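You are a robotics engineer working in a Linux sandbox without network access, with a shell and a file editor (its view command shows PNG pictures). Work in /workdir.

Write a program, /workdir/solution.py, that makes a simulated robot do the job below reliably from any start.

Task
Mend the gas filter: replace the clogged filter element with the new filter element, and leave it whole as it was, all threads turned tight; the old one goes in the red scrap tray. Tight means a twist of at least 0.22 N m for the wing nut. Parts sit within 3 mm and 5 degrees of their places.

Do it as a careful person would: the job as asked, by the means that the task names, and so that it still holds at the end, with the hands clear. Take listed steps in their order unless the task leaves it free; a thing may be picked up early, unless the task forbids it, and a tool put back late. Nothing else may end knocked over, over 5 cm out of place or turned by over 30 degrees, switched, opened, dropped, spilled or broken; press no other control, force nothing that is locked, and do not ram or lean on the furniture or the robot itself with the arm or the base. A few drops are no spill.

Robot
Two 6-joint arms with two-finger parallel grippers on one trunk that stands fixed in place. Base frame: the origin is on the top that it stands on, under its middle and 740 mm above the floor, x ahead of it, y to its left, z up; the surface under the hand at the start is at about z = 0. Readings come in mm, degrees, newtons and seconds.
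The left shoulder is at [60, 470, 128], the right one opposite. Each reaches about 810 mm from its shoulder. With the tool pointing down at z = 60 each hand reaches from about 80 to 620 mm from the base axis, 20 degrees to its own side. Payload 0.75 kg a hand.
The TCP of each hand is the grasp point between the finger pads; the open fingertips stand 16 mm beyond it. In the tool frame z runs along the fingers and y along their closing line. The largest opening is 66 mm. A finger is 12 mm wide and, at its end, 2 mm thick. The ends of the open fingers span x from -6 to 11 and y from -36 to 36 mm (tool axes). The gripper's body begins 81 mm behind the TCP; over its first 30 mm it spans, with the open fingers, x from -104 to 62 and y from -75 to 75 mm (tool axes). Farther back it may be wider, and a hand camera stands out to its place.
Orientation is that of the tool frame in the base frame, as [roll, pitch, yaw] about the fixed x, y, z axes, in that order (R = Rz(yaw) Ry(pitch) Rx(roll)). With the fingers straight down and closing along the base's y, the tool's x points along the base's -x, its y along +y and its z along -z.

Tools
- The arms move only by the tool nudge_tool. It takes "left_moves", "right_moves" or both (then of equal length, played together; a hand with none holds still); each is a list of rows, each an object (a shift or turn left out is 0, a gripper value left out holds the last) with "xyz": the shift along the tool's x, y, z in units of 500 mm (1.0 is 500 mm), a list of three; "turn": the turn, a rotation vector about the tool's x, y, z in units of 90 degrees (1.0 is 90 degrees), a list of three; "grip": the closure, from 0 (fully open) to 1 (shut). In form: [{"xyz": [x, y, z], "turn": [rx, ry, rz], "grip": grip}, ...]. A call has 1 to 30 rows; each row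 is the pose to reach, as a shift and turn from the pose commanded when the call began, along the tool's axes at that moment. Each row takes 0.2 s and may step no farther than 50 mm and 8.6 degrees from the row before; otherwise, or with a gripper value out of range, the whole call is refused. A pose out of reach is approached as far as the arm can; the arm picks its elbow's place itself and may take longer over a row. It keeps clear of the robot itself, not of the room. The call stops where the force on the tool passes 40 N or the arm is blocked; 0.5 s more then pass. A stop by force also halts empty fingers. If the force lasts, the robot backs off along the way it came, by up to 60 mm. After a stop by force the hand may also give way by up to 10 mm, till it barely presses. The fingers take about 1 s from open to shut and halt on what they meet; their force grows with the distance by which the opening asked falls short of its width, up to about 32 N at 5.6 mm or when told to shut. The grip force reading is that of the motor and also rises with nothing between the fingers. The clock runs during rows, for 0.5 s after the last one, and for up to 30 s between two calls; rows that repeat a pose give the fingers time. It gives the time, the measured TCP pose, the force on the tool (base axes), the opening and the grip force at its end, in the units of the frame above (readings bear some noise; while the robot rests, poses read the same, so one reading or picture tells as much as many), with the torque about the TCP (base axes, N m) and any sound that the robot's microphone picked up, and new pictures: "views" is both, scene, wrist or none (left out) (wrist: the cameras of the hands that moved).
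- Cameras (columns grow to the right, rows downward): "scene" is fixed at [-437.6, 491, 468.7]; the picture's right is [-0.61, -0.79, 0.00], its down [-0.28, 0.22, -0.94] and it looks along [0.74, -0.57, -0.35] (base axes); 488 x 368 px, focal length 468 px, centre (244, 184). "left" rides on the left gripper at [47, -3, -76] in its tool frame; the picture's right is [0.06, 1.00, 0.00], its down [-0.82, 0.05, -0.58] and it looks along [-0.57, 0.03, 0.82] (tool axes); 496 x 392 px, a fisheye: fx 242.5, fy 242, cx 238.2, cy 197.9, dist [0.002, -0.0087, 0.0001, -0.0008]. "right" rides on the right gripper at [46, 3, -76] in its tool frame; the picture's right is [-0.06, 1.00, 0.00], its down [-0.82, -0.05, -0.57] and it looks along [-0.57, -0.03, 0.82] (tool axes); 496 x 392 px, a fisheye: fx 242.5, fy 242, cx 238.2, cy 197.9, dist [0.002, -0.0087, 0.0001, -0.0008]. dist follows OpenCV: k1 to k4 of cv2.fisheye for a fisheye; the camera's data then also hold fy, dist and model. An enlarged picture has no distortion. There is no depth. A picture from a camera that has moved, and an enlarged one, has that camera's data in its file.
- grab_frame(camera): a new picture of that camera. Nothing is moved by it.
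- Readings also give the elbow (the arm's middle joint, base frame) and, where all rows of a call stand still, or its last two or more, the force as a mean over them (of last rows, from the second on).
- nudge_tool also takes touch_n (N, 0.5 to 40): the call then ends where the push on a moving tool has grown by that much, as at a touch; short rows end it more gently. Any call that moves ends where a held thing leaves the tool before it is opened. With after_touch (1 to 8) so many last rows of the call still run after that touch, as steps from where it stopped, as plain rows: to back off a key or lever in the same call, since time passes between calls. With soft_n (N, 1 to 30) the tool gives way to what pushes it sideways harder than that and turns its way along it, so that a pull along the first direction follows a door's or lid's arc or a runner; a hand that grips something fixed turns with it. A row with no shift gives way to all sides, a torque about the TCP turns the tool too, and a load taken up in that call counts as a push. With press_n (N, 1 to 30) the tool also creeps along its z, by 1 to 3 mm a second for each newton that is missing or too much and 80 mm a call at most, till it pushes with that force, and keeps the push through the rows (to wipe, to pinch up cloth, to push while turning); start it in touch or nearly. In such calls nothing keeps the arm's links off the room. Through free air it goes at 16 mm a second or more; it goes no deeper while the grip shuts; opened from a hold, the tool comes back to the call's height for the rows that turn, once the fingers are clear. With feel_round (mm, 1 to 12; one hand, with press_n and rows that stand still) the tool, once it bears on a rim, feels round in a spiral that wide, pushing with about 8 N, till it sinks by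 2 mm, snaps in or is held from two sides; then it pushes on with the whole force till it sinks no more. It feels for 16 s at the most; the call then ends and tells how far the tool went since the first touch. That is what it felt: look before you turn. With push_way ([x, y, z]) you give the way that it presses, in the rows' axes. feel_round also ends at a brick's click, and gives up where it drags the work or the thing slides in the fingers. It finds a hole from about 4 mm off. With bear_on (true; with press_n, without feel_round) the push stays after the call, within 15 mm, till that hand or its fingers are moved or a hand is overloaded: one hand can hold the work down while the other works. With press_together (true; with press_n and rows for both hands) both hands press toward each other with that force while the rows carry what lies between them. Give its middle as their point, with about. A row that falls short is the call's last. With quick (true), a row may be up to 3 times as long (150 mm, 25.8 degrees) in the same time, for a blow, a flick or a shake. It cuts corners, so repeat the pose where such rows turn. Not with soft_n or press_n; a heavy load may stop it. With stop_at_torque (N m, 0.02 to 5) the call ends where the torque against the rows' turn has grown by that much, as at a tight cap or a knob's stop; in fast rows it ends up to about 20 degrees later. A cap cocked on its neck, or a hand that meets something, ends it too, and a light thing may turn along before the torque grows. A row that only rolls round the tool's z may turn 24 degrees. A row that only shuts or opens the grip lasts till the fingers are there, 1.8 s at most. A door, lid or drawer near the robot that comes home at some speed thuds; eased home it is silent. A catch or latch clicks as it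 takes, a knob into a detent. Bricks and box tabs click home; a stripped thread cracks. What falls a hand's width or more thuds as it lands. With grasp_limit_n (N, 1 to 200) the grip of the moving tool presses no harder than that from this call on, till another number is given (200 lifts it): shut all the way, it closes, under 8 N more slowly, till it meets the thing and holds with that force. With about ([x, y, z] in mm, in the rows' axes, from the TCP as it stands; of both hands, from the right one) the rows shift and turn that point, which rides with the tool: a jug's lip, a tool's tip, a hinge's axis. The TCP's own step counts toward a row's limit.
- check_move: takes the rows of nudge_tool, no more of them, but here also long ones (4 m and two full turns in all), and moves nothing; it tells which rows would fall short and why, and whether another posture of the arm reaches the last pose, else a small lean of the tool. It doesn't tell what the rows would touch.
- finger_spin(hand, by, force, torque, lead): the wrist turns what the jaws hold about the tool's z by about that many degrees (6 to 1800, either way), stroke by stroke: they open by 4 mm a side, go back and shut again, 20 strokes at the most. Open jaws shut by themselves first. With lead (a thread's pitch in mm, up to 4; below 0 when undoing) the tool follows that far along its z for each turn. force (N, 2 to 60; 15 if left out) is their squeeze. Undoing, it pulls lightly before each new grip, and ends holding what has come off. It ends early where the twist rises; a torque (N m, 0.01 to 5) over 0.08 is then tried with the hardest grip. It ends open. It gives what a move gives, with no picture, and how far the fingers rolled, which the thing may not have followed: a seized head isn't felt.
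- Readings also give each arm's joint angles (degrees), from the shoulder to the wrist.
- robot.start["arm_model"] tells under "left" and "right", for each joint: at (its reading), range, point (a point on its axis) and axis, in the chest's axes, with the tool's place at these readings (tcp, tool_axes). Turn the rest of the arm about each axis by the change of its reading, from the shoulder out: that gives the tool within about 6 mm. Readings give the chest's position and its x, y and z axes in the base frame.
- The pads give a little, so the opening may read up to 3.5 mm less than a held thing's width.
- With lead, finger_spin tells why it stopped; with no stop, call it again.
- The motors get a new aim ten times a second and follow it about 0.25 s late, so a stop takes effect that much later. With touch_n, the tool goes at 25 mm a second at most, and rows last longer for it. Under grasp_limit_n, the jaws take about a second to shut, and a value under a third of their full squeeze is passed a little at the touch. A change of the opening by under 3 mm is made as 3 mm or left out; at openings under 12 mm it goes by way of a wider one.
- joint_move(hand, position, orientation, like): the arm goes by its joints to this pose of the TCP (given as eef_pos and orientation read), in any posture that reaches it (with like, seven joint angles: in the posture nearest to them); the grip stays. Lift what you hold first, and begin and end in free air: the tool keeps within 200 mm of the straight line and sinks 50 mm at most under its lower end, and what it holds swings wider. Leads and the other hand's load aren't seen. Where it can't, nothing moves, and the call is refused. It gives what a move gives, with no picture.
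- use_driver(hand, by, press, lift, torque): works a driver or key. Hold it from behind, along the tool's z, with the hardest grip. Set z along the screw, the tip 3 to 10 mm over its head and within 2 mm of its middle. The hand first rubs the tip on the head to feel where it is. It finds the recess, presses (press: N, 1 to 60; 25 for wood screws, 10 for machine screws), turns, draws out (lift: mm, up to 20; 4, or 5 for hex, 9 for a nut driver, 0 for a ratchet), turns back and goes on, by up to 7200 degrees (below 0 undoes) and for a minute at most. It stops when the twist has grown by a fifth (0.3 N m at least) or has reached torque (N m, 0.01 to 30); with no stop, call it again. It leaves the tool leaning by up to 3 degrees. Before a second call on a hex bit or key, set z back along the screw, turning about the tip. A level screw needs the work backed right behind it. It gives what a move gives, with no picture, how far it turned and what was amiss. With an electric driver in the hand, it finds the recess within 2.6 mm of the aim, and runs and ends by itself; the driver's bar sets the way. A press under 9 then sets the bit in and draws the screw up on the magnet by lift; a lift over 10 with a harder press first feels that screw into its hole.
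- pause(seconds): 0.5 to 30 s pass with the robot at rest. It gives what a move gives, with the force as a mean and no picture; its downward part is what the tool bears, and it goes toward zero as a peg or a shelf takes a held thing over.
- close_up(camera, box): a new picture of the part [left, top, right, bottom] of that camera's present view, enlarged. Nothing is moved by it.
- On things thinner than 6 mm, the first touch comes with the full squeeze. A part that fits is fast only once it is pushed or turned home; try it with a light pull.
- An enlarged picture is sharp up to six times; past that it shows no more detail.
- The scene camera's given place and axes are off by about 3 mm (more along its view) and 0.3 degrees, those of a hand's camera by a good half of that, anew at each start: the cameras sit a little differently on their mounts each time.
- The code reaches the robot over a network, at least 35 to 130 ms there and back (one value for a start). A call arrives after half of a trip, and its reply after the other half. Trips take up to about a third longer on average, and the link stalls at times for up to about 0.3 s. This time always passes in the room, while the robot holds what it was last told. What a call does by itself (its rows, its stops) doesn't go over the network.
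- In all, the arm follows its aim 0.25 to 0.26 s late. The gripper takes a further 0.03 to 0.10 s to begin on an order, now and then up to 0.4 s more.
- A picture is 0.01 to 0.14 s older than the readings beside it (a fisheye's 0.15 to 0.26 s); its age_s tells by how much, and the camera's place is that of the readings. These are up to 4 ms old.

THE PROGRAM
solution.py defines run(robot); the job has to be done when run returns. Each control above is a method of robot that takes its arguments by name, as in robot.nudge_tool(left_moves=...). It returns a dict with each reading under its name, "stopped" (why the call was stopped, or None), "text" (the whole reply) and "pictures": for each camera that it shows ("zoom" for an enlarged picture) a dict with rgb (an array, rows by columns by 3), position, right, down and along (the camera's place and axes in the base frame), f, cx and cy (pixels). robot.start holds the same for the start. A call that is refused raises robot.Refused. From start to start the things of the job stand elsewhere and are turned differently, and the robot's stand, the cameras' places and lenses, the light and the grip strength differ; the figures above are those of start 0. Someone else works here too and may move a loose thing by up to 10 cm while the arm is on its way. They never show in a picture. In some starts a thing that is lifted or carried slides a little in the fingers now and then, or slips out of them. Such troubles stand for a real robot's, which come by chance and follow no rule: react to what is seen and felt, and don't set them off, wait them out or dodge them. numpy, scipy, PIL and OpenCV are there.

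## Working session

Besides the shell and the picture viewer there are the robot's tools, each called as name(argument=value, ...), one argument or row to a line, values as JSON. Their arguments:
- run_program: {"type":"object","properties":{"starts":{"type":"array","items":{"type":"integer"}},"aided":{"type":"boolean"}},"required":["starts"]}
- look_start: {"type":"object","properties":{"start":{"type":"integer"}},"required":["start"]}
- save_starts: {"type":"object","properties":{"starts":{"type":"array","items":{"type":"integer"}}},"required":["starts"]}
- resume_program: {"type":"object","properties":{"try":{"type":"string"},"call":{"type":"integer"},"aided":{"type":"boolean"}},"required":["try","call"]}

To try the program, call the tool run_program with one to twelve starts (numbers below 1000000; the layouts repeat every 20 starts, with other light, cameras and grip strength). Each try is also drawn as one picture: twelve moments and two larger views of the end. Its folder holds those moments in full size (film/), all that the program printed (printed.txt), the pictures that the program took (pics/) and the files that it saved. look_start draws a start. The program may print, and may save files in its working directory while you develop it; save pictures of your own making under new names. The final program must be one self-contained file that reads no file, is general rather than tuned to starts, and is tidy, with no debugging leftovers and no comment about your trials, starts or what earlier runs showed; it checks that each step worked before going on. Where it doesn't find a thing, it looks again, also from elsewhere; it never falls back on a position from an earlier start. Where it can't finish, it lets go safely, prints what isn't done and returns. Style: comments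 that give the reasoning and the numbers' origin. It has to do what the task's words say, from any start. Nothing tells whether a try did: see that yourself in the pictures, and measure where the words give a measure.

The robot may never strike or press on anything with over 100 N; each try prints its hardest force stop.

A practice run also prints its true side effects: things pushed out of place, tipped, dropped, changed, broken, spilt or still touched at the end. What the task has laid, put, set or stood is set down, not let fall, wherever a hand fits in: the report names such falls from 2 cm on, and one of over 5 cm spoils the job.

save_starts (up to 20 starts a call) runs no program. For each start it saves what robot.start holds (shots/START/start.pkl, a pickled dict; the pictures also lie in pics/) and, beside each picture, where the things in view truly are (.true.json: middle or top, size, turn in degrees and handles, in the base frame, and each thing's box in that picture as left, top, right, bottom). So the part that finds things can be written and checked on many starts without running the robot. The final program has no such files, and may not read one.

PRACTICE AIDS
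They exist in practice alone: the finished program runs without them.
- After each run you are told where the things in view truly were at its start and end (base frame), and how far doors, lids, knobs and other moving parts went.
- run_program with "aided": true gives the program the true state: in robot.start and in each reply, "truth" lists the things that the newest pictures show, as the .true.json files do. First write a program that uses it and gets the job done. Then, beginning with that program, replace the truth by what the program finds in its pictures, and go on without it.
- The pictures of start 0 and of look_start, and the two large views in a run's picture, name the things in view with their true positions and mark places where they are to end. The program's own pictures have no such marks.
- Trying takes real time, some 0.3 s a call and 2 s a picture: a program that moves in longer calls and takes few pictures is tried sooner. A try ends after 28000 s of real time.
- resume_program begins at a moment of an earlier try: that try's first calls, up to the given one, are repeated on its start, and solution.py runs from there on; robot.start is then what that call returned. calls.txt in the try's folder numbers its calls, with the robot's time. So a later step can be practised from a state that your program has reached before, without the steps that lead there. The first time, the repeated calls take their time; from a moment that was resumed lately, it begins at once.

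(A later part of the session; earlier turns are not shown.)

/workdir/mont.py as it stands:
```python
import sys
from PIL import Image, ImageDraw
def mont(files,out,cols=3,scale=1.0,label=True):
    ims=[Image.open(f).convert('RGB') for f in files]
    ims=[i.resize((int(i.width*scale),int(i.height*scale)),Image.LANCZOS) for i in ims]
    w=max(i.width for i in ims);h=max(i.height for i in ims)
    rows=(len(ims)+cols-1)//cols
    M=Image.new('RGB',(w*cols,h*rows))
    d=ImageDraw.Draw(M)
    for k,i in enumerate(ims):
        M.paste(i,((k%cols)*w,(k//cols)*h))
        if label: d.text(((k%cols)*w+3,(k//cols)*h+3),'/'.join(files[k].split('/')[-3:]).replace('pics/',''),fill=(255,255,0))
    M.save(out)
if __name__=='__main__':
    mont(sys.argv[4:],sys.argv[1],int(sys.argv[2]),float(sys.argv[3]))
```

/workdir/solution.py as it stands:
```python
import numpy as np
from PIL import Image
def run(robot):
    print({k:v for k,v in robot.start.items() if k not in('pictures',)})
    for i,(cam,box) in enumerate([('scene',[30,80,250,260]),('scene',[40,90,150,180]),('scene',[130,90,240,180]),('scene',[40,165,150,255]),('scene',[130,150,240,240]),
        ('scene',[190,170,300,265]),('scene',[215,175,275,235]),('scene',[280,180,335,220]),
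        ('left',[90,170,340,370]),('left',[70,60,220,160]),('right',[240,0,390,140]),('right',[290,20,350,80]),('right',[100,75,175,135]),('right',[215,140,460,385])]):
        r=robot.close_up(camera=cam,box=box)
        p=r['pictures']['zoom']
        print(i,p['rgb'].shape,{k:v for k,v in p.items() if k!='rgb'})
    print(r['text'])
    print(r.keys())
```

View /tmp/a.png

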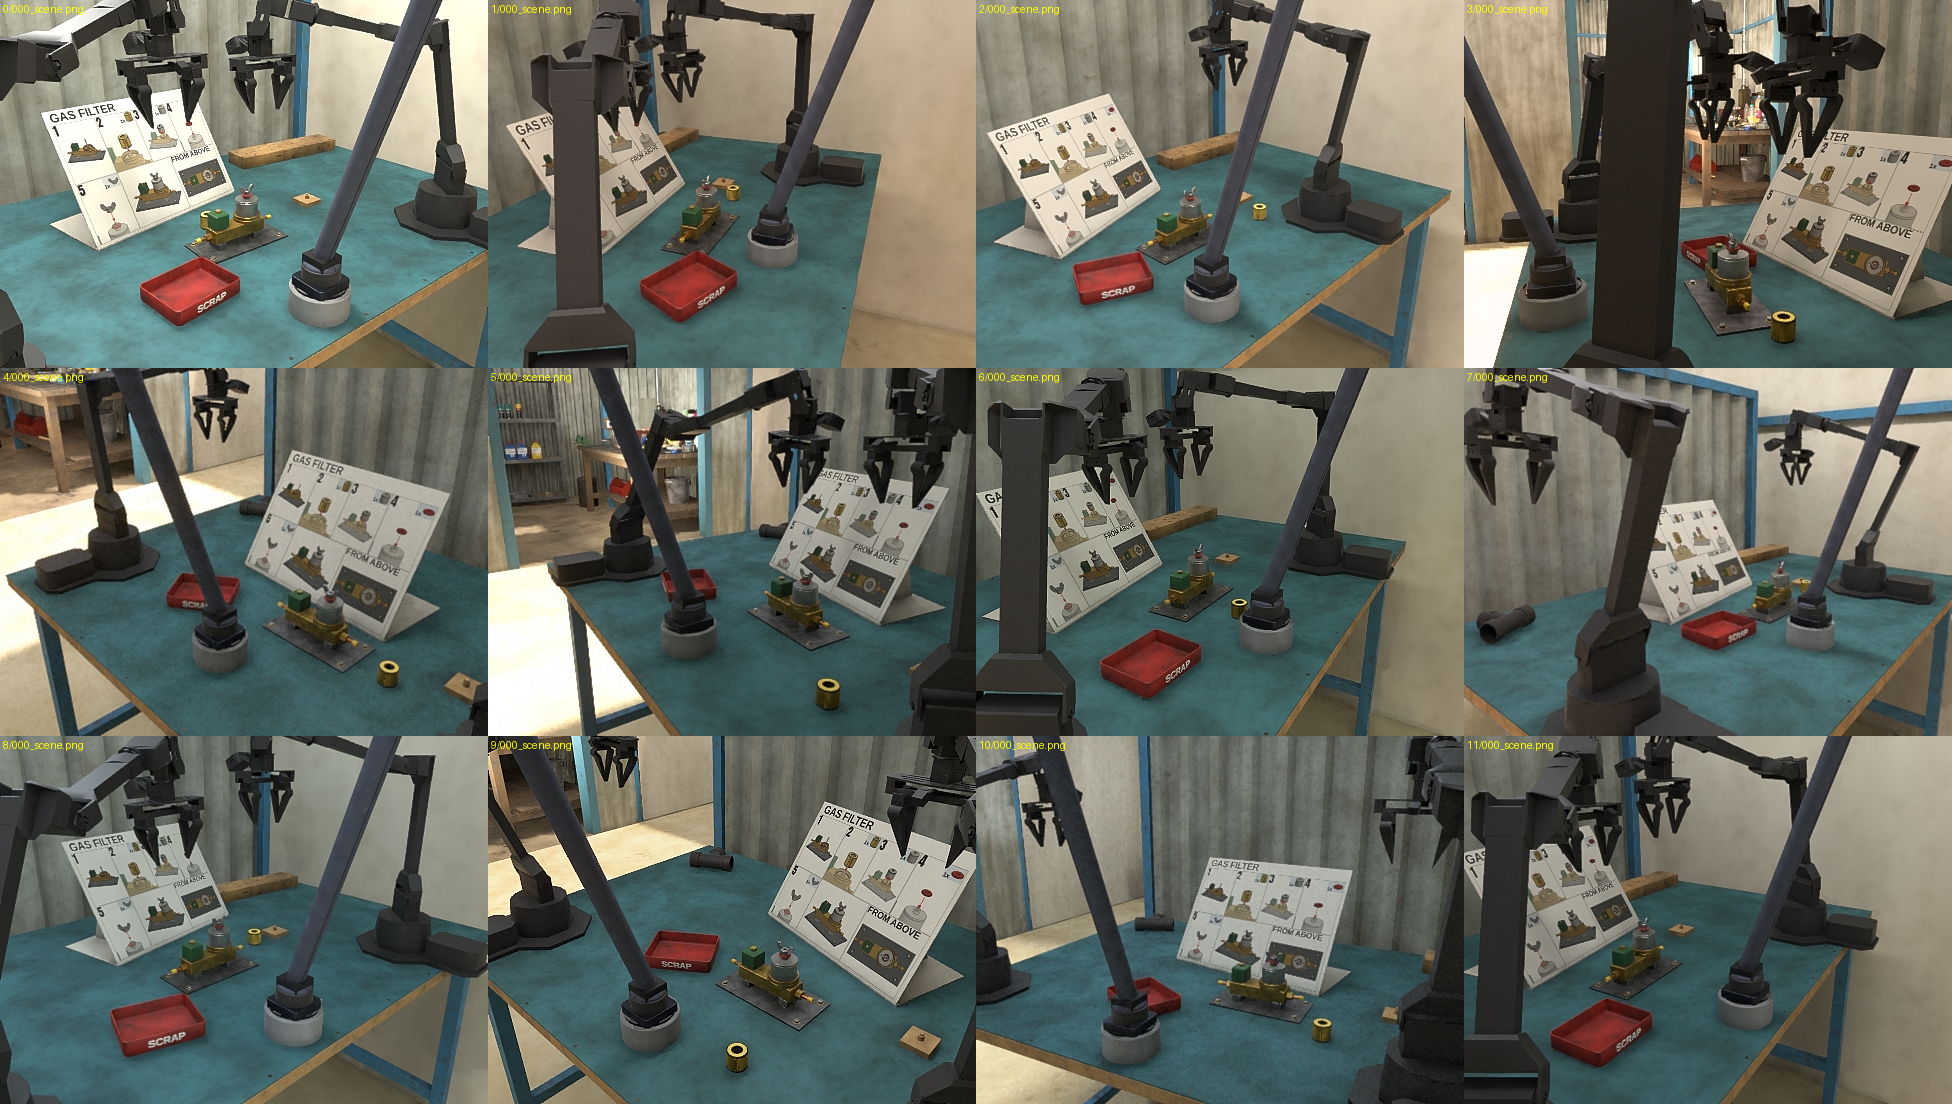

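View /tmp/b.png

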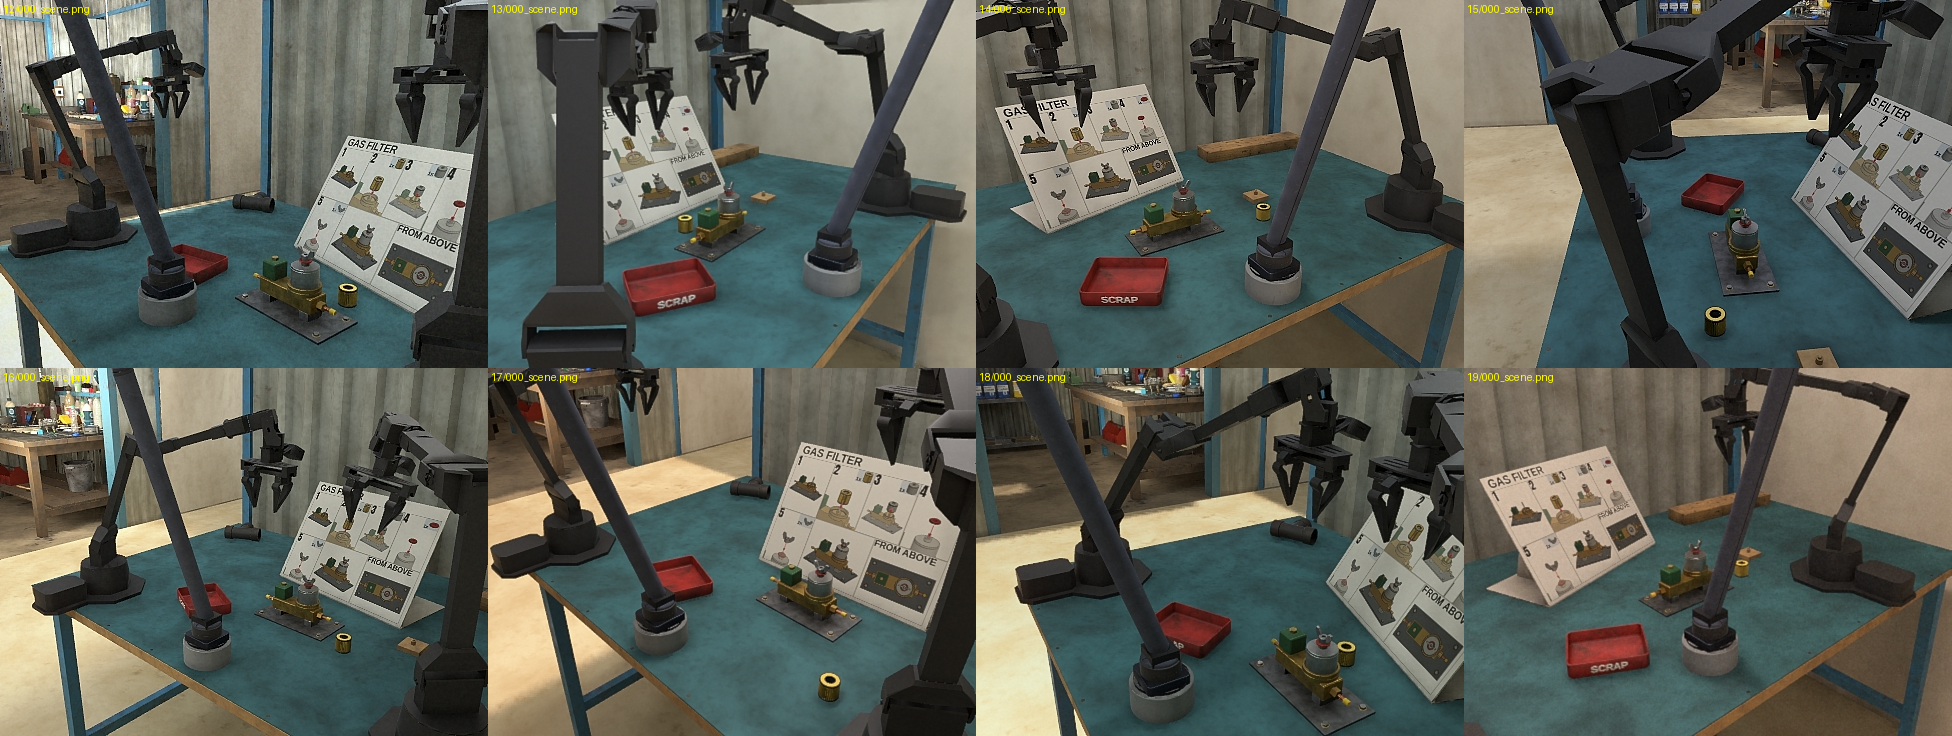

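```bash
cd /workdir; python3 mont.py /tmp/a.png 5 0.75 $(for i in $(seq 0 19); do echo shots/$i/pics/000_right.png; done); python3 - <<'EOF'
import pickle
st=pickle.load(open('shots/7/start.pkl','rb'))
print(st.keys()); print(st['text']); print({k:v for k,v in st['pictures']['right'].items() if k!='rgb'})
EOF
python3 -c "import cv2,scipy,numpy;print(cv2.__version__,scipy.__version__,numpy.__version__)"; pip list 2>/dev/null
```

```text
dict_keys(['stopped', 'text', 'clock', 'left_eef_pos', 'left_orientation', 'left_wrist_force', 'left_ft_torque', 'left_gripper_width', 'left_gripper_force', 'left_joint angles', 'left_elbow', 'right_eef_pos', 'right_orientation', 'right_wrist_force', 'right_ft_torque', 'right_gripper_width', 'right_gripper_force', 'right_joint angles', 'right_elbow', 'chest position', 'chest axes', 'pictures', 'arm_model'])
clock: 0.0
left_eef_pos: [300.6, 469.4, 323.2]
left_orientation: [179.9, -0.7, -180.0]
left_wrist_force: [0.0, -0.2, -0.7]
left_ft_torque: [0.02, -0.06, -0.01]
left_gripper_width: 65.9
left_gripper_force: 0.2
left_joint angles: [0.2, -19.2, 0.0, 91.4, -0.1, 108.6, 0.1]
left_elbow: [18.1, 470.0, 431.2]
right_eef_pos: [289.9, -448.3, 328.4]
right_orientation: [-179.8, -0.6, 179.9]
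right_wrist_force: [-0.1, 0.0, 0.1]
right_ft_torque: [-0.02, 0.01, 0.01]
right_gripper_width: 65.9
right_gripper_force: 0.1
right_joint angles: [5.5, -20.7, 0.0, 91.5, -0.1, 109.8, 5.5]
right_elbow: [10.0, -475.1, 430.1]
chest position: [-0.1, -0.0, 128.0]
chest axes: [[1.0, -0.0002, 0.0], [0.0002, 1.0, 0.0], [0.0, 0.0, 1.0]]
{'position': array([ 244.6, -444.7,  405.2]), 'right': array([ 0.0615,  0.9981, -0.0035]), 'down': array([ 0.8227, -0.0486,  0.5665]), 'along': array([ 0.5653, -0.0377, -0.8241]), 'f': 242.5, 'cx': 238.2, 'cy': 197.9, 'fy': 242.0, 'dist': array([ 0.002 , -0.0087,  0.0001, -0.0008]), 'model': 'fisheye', 'age_s': 0.201}
4.12.0 1.16.1 2.3.5
```

View /tmp/a.png

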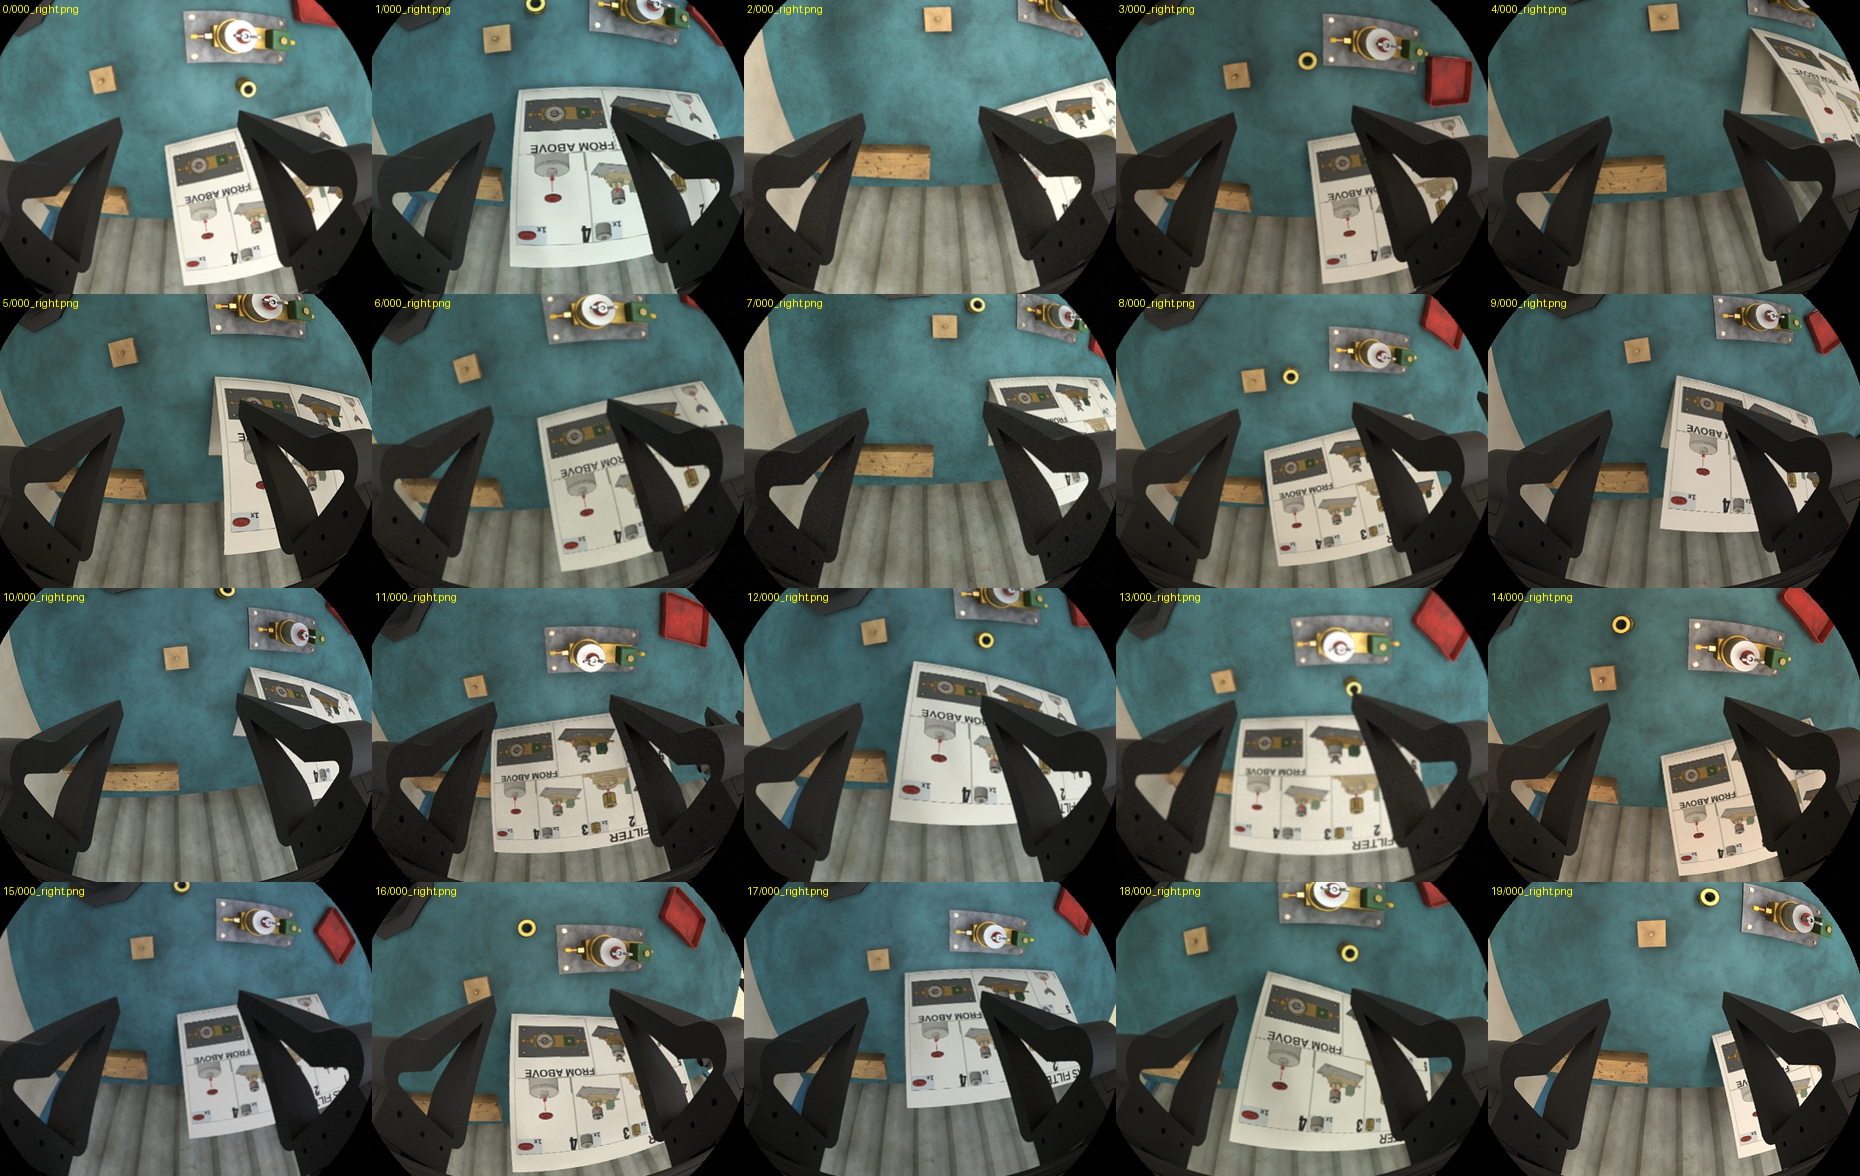

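```bash
mkdir -p /workdir/dev; cd /workdir; cat > dev/base.py <<'EOF'
import numpy as np, pickle, os, time
from scipy.spatial.transform import Rotation as Rot
np.set_printoptions(precision=2,suppress=True,linewidth=200)
DOWN=np.diag([-1.,1.,-1.])
def rotv(v): return Rot.from_rotvec(np.radians(v)).as_matrix()
def vrot(R): return np.degrees(Rot.from_matrix(R).as_rotvec())
def rz(a): return rotv([0,0,a])
LOG=[]
class Arm:
    def __init__(s,robot,side):
        s.robot=robot;s.side=side;s.take(robot.start);s.cp=s.p.copy();s.cR=s.R.copy()
    def take(s,r):
        k=s.side+'_'
        s.r=r
        s.p=np.array(r[k+'eef_pos'],float);s.R=Rot.from_euler('xyz',r[k+'orientation'],degrees=True).as_matrix()
        s.F=np.array(r[k+'wrist_force']);s.T=np.array(r[k+'ft_torque']);s.w=r[k+'gripper_width'];s.gf=r[k+'gripper_force'];s.q=np.array(r[k+'joint angles'])
        return r
    def nudge(s,rows,**kw):
        r=s.robot.nudge_tool(**{s.side+'_moves':rows},**kw)
        return s.take(r)
    def rel(s,dp,dr=(0,0,0),step=25,astep=7,grip=None,hold=0,**kw):
        "dp, dr in base axes"
        dp=np.array(dp,float);dr=np.array(dr,float)
        n=int(max(1,np.ceil(np.linalg.norm(dp)/step),np.ceil(np.linalg.norm(dr)/astep)))
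        assert n+hold<=30
        rows=[]
        for i in list(range(1,n+1))+[n]*hold:
            row={'xyz':list(s.cR.T@dp*i/n/500),'turn':list(s.cR.T@dr*i/n/90)}
            if grip is not None: row['grip']=grip
            rows.append(row)
        r=s.nudge(rows,**kw)
        s.cp=s.cp+dp;s.cR=rotv(dr)@s.cR
        return r
    def goto(s,p,R,it=3,tol=0.7,**kw):
        for i in range(it):
            dp=np.array(p)-s.p;dr=vrot(R@s.R.T)
            if i and np.linalg.norm(dp)<tol and np.linalg.norm(dr)<0.5:break
            r=s.rel(dp,dr,**kw)
            s.show('  goto')
            if r['stopped']: print('STOP',r['stopped']);break
    def show(s,tag=''):
        print(tag,'t',s.r['clock'],'p',s.p,'rot',vrot(s.R@DOWN.T),'p-cmd',s.p-s.cp,'r-cmd',vrot(s.R@s.cR.T),'F',s.F,'T',s.T,'w',s.w,s.gf,'q',s.q)
    def snap(s,tag,box=None,cam=None):
        cam=cam or s.side
        r=s.robot.grab_frame(camera=cam) if box is None else s.robot.close_up(camera=cam,box=[int(b) for b in box])
        pic=list(r['pictures'].values())[0]
        LOG.append(dict(tag=tag,pic=pic,p=s.p,R=s.R,q=s.q,w=s.w,F=s.F,truth=r.get('truth'),side=s.side))
        return pic,r.get('truth')
def save(): pickle.dump(LOG,open('log.pkl','wb'))
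def thing(truth,name):
    for t in truth:
        if t['name']==name: return t
def project(pic,P):
    d=np.atleast_2d(P)-pic['position']
    x,y,z=d@pic['right'],d@pic['down'],d@pic['along']
    if pic.get('model')=='fisheye':
        r=np.hypot(x,y)+1e-9;th=np.arctan2(r,z);k=pic['dist']
        td=th*(1+k[0]*th**2+k[1]*th**4+k[2]*th**6+k[3]*th**8)
        return np.c_[pic['cx']+pic['f']*td*x/r,pic['cy']+pic['fy']*td*y/r]
    return np.c_[pic['cx']+pic['f']*x/z,pic['cy']+pic.get('fy',pic['f'])*y/z]
EOF
cat > dev/e1.py <<'EOF'
def run(robot):
    print(os.getcwd(), os.path.exists('/workdir/dev/base.py'))
    A=Arm(robot,'right');L=Arm(robot,'left')
    c=np.array(thing(robot.start['truth'],'filter bowl')['centre']);c[2]=0
    L.rel([0,250,0]);L.show('L')
    A.show('start')
    for i,(d,yaw,tilt) in enumerate([((0,0,260),0,(0,0)),((0,0,200),0,(0,0)),((0,0,160),0,(0,0)),((-40,0,160),0,(0,0)),((0,0,160),0,(0,0)),((0,0,160),45,(0,0)),((0,0,160),90,(0,0)),((0,0,160),0,(0,0)),((0,0,160),-45,(0,0)),((0,0,160),-90,(0,0)),
        ((0,0,160),0,(0,0)),((0,-80,160),0,(0,0)),((0,80,160),0,(0,0)),((30,0,160),0,(0,0)),((-60,0,160),0,(0,-20)),((0,0,160),0,(0,0))]):
        R=rotv([tilt[0],tilt[1],0])@rz(yaw)@DOWN
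        print('target',c+d,yaw,tilt)
        A.goto(c+d,R,it=4)
        pic,tr=A.snap(i)
        uv=project(pic,c+[0,20,40])[0]
        A.snap(i,[max(0,uv[0]-100),max(0,uv[1]-100),min(496,uv[0]+100),min(392,uv[1]+100)])
    print(A.r['text'])
    save()
EOF
cat dev/base.py dev/e1.py > solution.py
```

```text
(no output)
```

run_program(
  starts=[0],
  aided=true,
)

```text
start 0: the program ran to its end; ended at 67 s after 94 calls; force stops 0; side effects: none; picture: runs/003_start0/film.png
truly, at the start (base frame, mm): new filter element middle [367.0, -25.0, 16.0], turned 37.0 degrees; filter bowl middle [270.0, -60.0, 77.0], turned -90.0 degrees; red fibre washer middle [270.0, -60.0, 101.0], turned -90.0 degrees; wing nut middle [270.0, -60.0, 112.0], turned -90.0 degrees; scrap top [159.0, 147.0, 4.0], turned -82.0 degrees; red scrap tray middle [159.0, 147.0, 15.0], turned -82.0 degrees; washer stand middle [330.0, -300.0, 13.0], turned -90.0 degrees; leaflet middle [546.0, 30.0, 133.0], turned -78.0 degrees
truly, at the end (base frame, mm): new filter element middle [367.0, -25.0, 16.0], turned 37.0 degrees; filter bowl middle [270.0, -60.0, 77.0], turned -90.0 degrees; red fibre washer middle [270.0, -60.0, 101.0], turned -90.0 degrees; wing nut middle [270.0, -60.0, 112.0], turned -90.0 degrees; scrap top [159.0, 147.0, 4.0], turned -82.0 degrees; red scrap tray middle [159.0, 147.0, 15.0], turned -82.0 degrees; washer stand middle [330.0, -300.0, 13.0], turned -90.0 degrees; leaflet middle [546.0, 30.0, 133.0], turned -78.0 degrees
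6.0 0.1 q [59.8 23.6  0.  70.   0.1 86.7 59.3]
target [210. -60. 160.] 0 (0, -20)
  goto t 60.7 p [209.9 -59.7 161.1] rot [  0.02 -20.     0.1 ] p-cmd [-0.8  1.8 -6.2] r-cmd [-0.96  0.41  0.09] F [ 1.3 10.4  0.7] T [-0.16  0.1  -0.04] w 66.0 0.0 q [ 78.8  12.7   0.   88.6 -20.3  75.5  83.2]
  goto t 61.5 p [211.1 -60.9 159.8] rot [ -0.1  -20.5   -0.02] p-cmd [ 0.3  0.9 -6.4] r-cmd [-1.05 -0.09  0.05] F [1.  9.8 0.1] T [-0.17  0.11 -0.1 ] w 66.0 0.0 q [ 78.8  12.7   0.   89.  -20.7  75.3  83.5]
  goto t 62.2 p [210.8 -60.7 159.7] rot [ -0.04 -20.4   -0.2 ] p-cmd [ 1.1  0.2 -6.7] r-cmd [-1.05 -0.49 -0.14] F [ 0.7  6.  -1.9] T [ 0.07 -0.14  0.06] w 66.0 0.1 q [ 78.8  12.7   0.   89.  -20.6  75.2  83.7]
  goto t 63.0 p [209.5 -60.8 159.2] rot [ -0.16 -20.     0.16] p-cmd [ 0.6 -0.6 -7.5] r-cmd [-1.24 -0.49 -0.  ] F [ 0.7  0.5 -5.4] T [ 0.2  -0.13  0.06] w 66.0 0.0 q [ 78.8  12.6   0.   89.  -20.3  75.3  83.2]
target [270. -60. 160.] 0 (0, 0)
  goto t 64.3 p [269.4 -61.8 168.8] rot [ 1.4  -0.21 -0.5 ] p-cmd [-0.  -2.4  1.3] r-cmd [ 0.23 -0.7  -0.08] F [-3.9 -7.7 -1.9] T [ 0.12 -0.1   0.  ] w 66.0 0.1 q [62.6 19.3  0.  75.2  0.5 84.3 63. ]
  goto t 65.1 p [270.4 -59.2 160.2] rot [ 0.1  0.6 -0.2] p-cmd [ 0.4 -1.6  1.5] r-cmd [ 0.33 -0.1  -0.27] F [-4.5 -8.4 -2.7] T [ 0.22  0.   -0.02] w 66.0 0.0 q [62.6 21.   0.  74.1  0.6 85.1 62.7]
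  goto t 65.8 p [270.5 -59.1 160.2] rot [-0.2  0.2  0.1] p-cmd [ 0.9 -0.7  1.7] r-cmd [ 0.14  0.1  -0.17] F [-2.2 -3.7  0.1] T [0.09 0.06 0.03] w 66.0 0.1 q [62.8 21.1  0.  74.   0.1 85.1 62.7]
  goto t 66.6 p [269.7 -59.6 156.2] rot [-0.3 -0.   0.1] p-cmd [ 0.6 -0.3 -2.1] r-cmd [-0.16  0.1  -0.07] F [2.2 6.7 1.7] T [-0.13  0.19  0.  ] w 66.0 0.0 q [62.9 21.1  0.  74.8  0.  84.4 62.8]
clock: 66.6
left_eef_pos: [263.9, 366.6, 291.2]
left_orientation: [179.9, -0.6, 179.8]
left_wrist_force: [-0.3, 0.6, 0.5]
left_ft_torque: [0.02, -0.01, 0.01]
left_gripper_width: 66.0
left_gripper_force: 0.0
left_joint angles: [26.7, -23.0, 0.0, 100.8, 0.2, 102.8, 26.6]
left_elbow: [3.9, 497.9, 427.1]
right_eef_pos: [269.7, -59.6, 156.2]
right_orientation: [-179.7, 0.0, -179.9]
right_wrist_force: [2.2, 6.7, 1.7]
right_ft_torque: [-0.13, 0.19, 0.0]
right_gripper_width: 66.0
right_gripper_force: 0.0
right_joint angles: [62.9, 21.1, 0.0, 74.8, 0.0, 84.4, 62.8]
right_elbow: [134.0, -324.0, 387.2]
right joints allow a turn about the tool's z of: [110.0, -230.0]
chest position: [-0.1, 0.0, 128.0]
chest axes: [[1.0, 0.0, 0.0], [0.0, 1.0, 0.0], [0.0, 0.0, 1.0]]
```

```bash
cd /workdir; ls runs/003_start0; head -48 runs/003_start0/printed.txt | cut -c1-190; P=runs/003_start0/pics; ls $P | head -12; python3 mont.py /tmp/a.png 4 0.9 $(ls $P/*.png | sed -n '4,15p')
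```

```text
calls.txt
film
film.png
log.pkl
pics
printed.txt
solution.py
/workdir/runs/003_start0 True
L t 2.6 p [266.3 364.8 291.5] rot [ 0.1  0.4 -0.2] p-cmd [ 1.4 -0.7 -0.5] r-cmd [-0.6  0.   0.1] F [ 4.5 -2.2  1.9] T [-0.03 -0.21  0.01] w 66.0 0.1 q [ 26.9 -22.6   0.  100.4   0.1 102.7  2
start t 0.0 p [ 321.  -146.8  271.1] rot [-0.7  0.5  0.2] p-cmd [0. 0. 0.] r-cmd [0. 0. 0.] F [ 0.4  0.5 -0.6] T [0.02 0.   0.05] w 66.0 0.2 q [ 51.1  13.    0.   64.7   0.  103.2  50.8]
target [270. -60. 260.] 0 (0, 0)
  goto t 4.2 p [269.4 -61.3 261.9] rot [-0.1 -0.   0.2] p-cmd [-0.6 -1.3  1.9] r-cmd [-0.1 -0.   0.2] F [-4.4 -9.4 -6.3] T [0.18 0.02 0.01] w 66.0 0.1 q [ 62.9  22.6   0.   52.    0.  105.5 
  goto t 4.9 p [270.4 -59.8 260.2] rot [-0.2 -0.   0.1] p-cmd [-0.2 -1.1  2.1] r-cmd [-0.3 -0.   0.3] F [-5.2 -9.  -5. ] T [0.12 0.03 0.02] w 66.0 0.1 q [ 62.9  23.1   0.   51.6  -0.1 105.5 
target [270. -60. 200.] 0 (0, 0)
  goto t 6.3 p [272.2 -57.6 190.2] rot [-0.9  0.2 -0.4] p-cmd [ 2.   1.3 -7.7] r-cmd [-1.2   0.21 -0.1 ] F [ 5.6 12.7  2.1] T [-0.09  0.2   0.01] w 66.0 0.0 q [62.9 21.9  0.  67.  -0.2 92.  
  goto t 7.0 p [269.8 -59.3 200.3] rot [ 0.3 -0.1 -0.1] p-cmd [ 1.8  2.  -7.4] r-cmd [-0.9  0.1 -0.2] F [ 6.7 11.5  3. ] T [-0.16 -0.03 -0.02] w 66.0 0.1 q [62.9 20.4  0.  67.4  0.1 91.9 62.
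  goto t 7.8 p [268.4 -61.1 199.9] rot [-0.1  0.2  0.4] p-cmd [ 0.2  0.9 -7.5] r-cmd [-1.    0.29  0.2 ] F [ 0.6  2.3 -2.4] T [ 0.12 -0.18 -0.02] w 66.0 0.0 q [62.9 20.3  0.  67.6  0.2 92.3 
  goto t 8.6 p [268.8 -60.5 201.8] rot [0.1 0.1 0.1] p-cmd [-1.   0.4 -5.7] r-cmd [-0.9  0.4  0.3] F [-0.8 -3.4 -4.4] T [ 0.16 -0.11  0.02] w 66.0 0.1 q [62.9 20.3  0.  67.3  0.2 92.4 62.7]
target [270. -60. 160.] 0 (0, 0)
  goto t 9.7 p [270.6 -59.4 165.8] rot [ 0.7 -0.4 -0.3] p-cmd [-0.4  1.   0.1] r-cmd [-0.2  0.   0. ] F [2.3 5.3 3.3] T [-0.1   0.13 -0.02] w 66.0 0.1 q [62.9 20.2  0.  74.2  0.  84.8 63.1]
  goto t 10.4 p [270.5 -59.6 163.6] rot [ 0.6 -0.4  0.2] p-cmd [0.1 1.4 3.7] r-cmd [ 0.4 -0.4  0.2] F [0.  2.3 2.4] T [ 0.04  0.06 -0.02] w 66.0 0.3 q [62.9 20.2  0.  74.6 -0.1 84.4 62.6]
  goto t 11.2 p [270.1 -60.4 161.2] rot [ 0.2 -0.2 -0.1] p-cmd [0.2 1.  4.9] r-cmd [ 0.6  -0.6   0.11] F [-0.6 -2.   1.8] T [ 0.13 -0.01  0.01] w 66.0 0.0 q [62.9 20.5  0.  74.8 -0.1 84.5 63
  goto t 12.0 p [269.7 -61.1 157.6] rot [-0.4  0.1 -0.1] p-cmd [-0.1 -0.1  2.5] r-cmd [ 0.2  -0.5   0.01] F [-2.9 -6.  -1. ] T [ 0.16 -0.03 -0.01] w 66.0 0.2 q [62.9 20.9  0.  74.8 -0.1 84.8
target [230. -60. 160.] 0 (0, 0)
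  goto t 13.1 p [231.8 -58.9 150.4] rot [-1.2  0.4  0.2] p-cmd [ 1.7  1.  -7.1] r-cmd [-1.   -0.1   0.21] F [ 4.4 11.7  1.4] T [-0.23  0.    0.01] w 66.0 0.0 q [67.3 18.8  0.  79.4  0.  83. 
  goto t 13.9 p [230.6 -60.7 160.2] rot [-0.1  0.  -0.4] p-cmd [ 2.3  0.3 -6.9] r-cmd [-1.1 -0.1 -0.2] F [ 4.2 10.2  1.3] T [-0.22  0.02  0.02] w 66.0 0.1 q [67.4 17.3  0.  79.7  0.1 83.  67
  goto t 14.7 p [229.3 -60.3 160.2] rot [ 0.  -0.  -0.2] p-cmd [ 1.6  0.  -6.7] r-cmd [-1.1 -0.1 -0.4] F [ 2.1  4.  -0.5] T [-0.06  0.07 -0.01] w 66.0 0.1 q [67.5 17.3  0.  79.8  0.1 83.  67
  goto t 15.4 p [229.2 -60.3 160.4] rot [-0.  0. -0.] p-cmd [ 0.8 -0.3 -6.3] r-cmd [-1.1  -0.11 -0.4 ] F [ 3.3  7.5 -0.3] T [-0.14  0.09 -0.02] w 66.0 0.1 q [67.5 17.3  0.  79.8  0.1 83.  67
target [270. -60. 160.] 0 (0, 0)
  goto t 16.5 p [268.4 -61.3 167.1] rot [ 1.  -0.5  0.2] p-cmd [-0.8 -1.6  0.8] r-cmd [-0.1 -0.6 -0.2] F [-4.  -7.9 -3. ] T [ 0.14 -0.15 -0.03] w 66.0 0.1 q [62.9 19.4  0.  75.2  0.1 84.3 62
  goto t 17.3 p [269.2 -59.9 160.5] rot [0.3 0.3 0.3] p-cmd [-1.6 -1.5  1.3] r-cmd [ 0.2  -0.3   0.11] F [-3.8 -7.8 -2.3] T [ 0.02 -0.11  0.  ] w 66.0 0.1 q [62.8 20.6  0.  74.7  0.4 84.6 62
  goto t 18.2 p [271.2 -59.5 160.1] rot [-0.4  0.2 -0.1] p-cmd [-0.4 -1.   1.4] r-cmd [-0.2  -0.1   0.02] F [-3.2 -5.2 -1.3] T [ 0.    0.05 -0.06] w 66.0 0.0 q [62.8 21.2  0.  73.8  0.  85.4
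  goto t 18.9 p [271.7 -58.5 158.3] rot [ 0.   0.1 -0.1] p-cmd [ 1.3  0.5 -0.3] r-cmd [-0.2  -0.   -0.09] F [2.2 5.4 3. ] T [-0.22  0.02 -0.03] w 66.0 0.0 q [62.8 21.2  0.  74.1  0.1 84.7 62
target [270. -60. 160.] 45 (0, 0)
  goto t 21.1 p [269.6 -60.4 155.6] rot [-0.42  0.49 44.8 ] p-cmd [ 0.9  0.1 -4.7] r-cmd [-0.71  0.14 -0.28] F [ 0.9  2.4 -1.3] T [ 0.14 -0.19  0.03] w 66.0 0.1 q [62.9 21.2  0.  74.7  0.  8
  goto t 21.8 p [269.6 -60.3 155.8] rot [-0.43  0.49 45.3 ] p-cmd [ 0.5 -0.2 -8.9] r-cmd [-1.27  0.41  0.02] F [ 3.6  7.7 -0.9] T [-0.19  0.1   0.01] w 66.0 0.0 q [62.9 21.2  0.  74.7  0.  8
  goto t 22.6 p [269.7 -60.  159.6] rot [ 0.   0.  44.9] p-cmd [ 0.2 -0.2 -9.3] r-cmd [-1.27  0.42 -0.09] F [3.9 7.  0.2] T [-0.15  0.13  0.02] w 66.0 0.0 q [62.9 20.8  0.  74.6  0.  84.7 18
target [270. -60. 160.] 90 (0, 0)
  goto t 24.7 p [269.1 -59.4 163.3] rot [ 0.63  0.16 89.9 ] p-cmd [-0.7  0.4 -6. ] r-cmd [-0.9  -0.1  -0.18] F [ 0.7  1.6 -1.7] T [-0.04 -0.08 -0.01] w 66.0 0.1 q [ 62.8  20.7   0.   74.    
  goto t 25.4 p [270.1 -58.9 163.5] rot [ 0.55 -0.23 90.3 ] p-cmd [-0.6  1.5 -2.5] r-cmd [-0.39  0.1   0.11] F [3.3 6.5 2.3] T [-0.13  0.15 -0.04] w 66.0 0.1 q [ 62.8  20.7   0.   74.    0.4
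  goto t 26.2 p [271.9 -60.2 161.6] rot [-0.08 -0.24 89.7 ] p-cmd [ 1.3  1.3 -0.9] r-cmd [-0.3  -0.1  -0.19] F [1.7 1.6 0.3] T [0.2  0.02 0.  ] w 66.0 0.1 q [ 62.8  20.7   0.   74.4  -0.2  8
  goto t 27.0 p [271.  -61.3 159.3] rot [-0.08  0.08 90.  ] p-cmd [ 2.3  0.  -1.6] r-cmd [-0.4  -0.1  -0.19] F [3.2 6.3 2.6] T [-0.19  0.04  0.  ] w 66.0 0.1 q [ 62.8  20.7   0.   74.8  -0.1
target [270. -60. 160.] 0 (0, 0)
  goto t 30.3 p [268.1 -60.4 158.5] rot [-0.4 -0.4  0.4] p-cmd [ 0.4 -0.4 -3.1] r-cmd [-0.5  -0.01  0.21] F [-1.9 -4.1 -2.7] T [ 0.21 -0.02 -0.01] w 66.0 0.0 q [63.3 20.6  0.  75.  -0.5 84.5
  goto t 31.0 p [268.2 -59.9 159.5] rot [-0.1  0.  -0. ] p-cmd [-1.4 -0.3 -3.6] r-cmd [-0.6  -0.    0.21] F [-1.9 -3.7 -4. ] T [ 0.14 -0.13 -0.02] w 66.0 0.1 q [63.1 20.6  0.  74.8  0.  84.7
  goto t 31.8 p [270.3 -59.7 162.3] rot [ 0.1 -0.1 -0.1] p-cmd [-1.1  0.  -1.3] r-cmd [-0.5  -0.11  0.11] F [-2.6 -5.6 -2.6] T [ 0.15 -0.17 -0.02] w 66.0 0.1 q [62.9 20.6  0.  74.3  0.  84.9
  goto t 32.6 p [270.6 -59.2 162.3] rot [ 0.3 -0.2 -0.1] p-cmd [-0.5  0.8  1. ] r-cmd [-0.2  -0.31  0.01] F [0.2 2.7 1.7] T [-0.22  0.02 -0.02] w 66.0 0.0 q [62.9 20.6  0.  74.3  0.  84.8 62
target [270. -60. 160.] -45 (0, 0)
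  goto t 34.7 p [270.3 -60.  159.1] rot [  0.27   0.11 -44.5 ] p-cmd [-0.2  0.8  0.1] r-cmd [-0.07 -0.08  0.51] F [0.6 2.6 0.9] T [-0.05 -0.1  -0.01] w 66.0 0.1 q [ 62.8  20.6   0.   74.9   
  goto t 35.5 p [270.2 -60.5 159.1] rot [  0.04   0.09 -45.5 ] p-cmd [ 0.   0.3 -0.8] r-cmd [-0.   -0.    0.01] F [-1.9 -2.5 -2.2] T [ 0.23 -0.03 -0.01] w 66.0 0.1 q [ 62.8  20.6   0.   74.9
  goto t 36.2 p [269.9 -61.2 159.2] rot [ -0.19   0.08 -45.2 ] p-cmd [-0.1 -0.9 -1.6] r-cmd [-0.14  0.14 -0.19] F [-2.8 -5.3 -3.6] T [ 0.24 -0.04 -0.02] w 66.0 0.1 q [ 62.8  20.6   0.   74.9
  goto t 37.0 p [270.3 -61.3 160. ] rot [ -0.13  -0.06 -45.  ] p-cmd [ 0.2 -2.2 -1.6] r-cmd [-0.29  0.14 -0.19] F [-1.5 -4.3 -1.1] T [-0.07  0.14 -0.02] w 66.0 0.1 q [ 62.8  20.6   0.   74.7
target [270. -60. 160.] -90 (0, 0)
  goto t 39.1 p [270.3 -59.4 162.6] rot [  0.47  -0.47 -89.6 ] p-cmd [ 0.5 -1.6  1. ] r-cmd [-0.1  -0.3   0.21] F [-4.2 -9.  -2.1] T [ 0.17 -0.08  0.02] w 66.0 0.1 q [ 63.1  20.7   0.   74.2
  goto t 40.1 p [270.  -57.8 162.6] rot [  0.63  -0.16 -90.  ] p-cmd [0.5 0.6 3.6] r-cmd [ 0.2  -0.8   0.21] F [-0.9 -1.   1.6] T [-0.04 -0.07 -0.01] w 66.0 0.1 q [ 63.1  20.7   0.   74.1  -
000_left.json
000_left.png
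000_right.json
000_right.png
000_scene.json
000_scene.png
004_right.json
004_right.png
005_zoom.json
005_zoom.png
011_right.json
011_right.png
```

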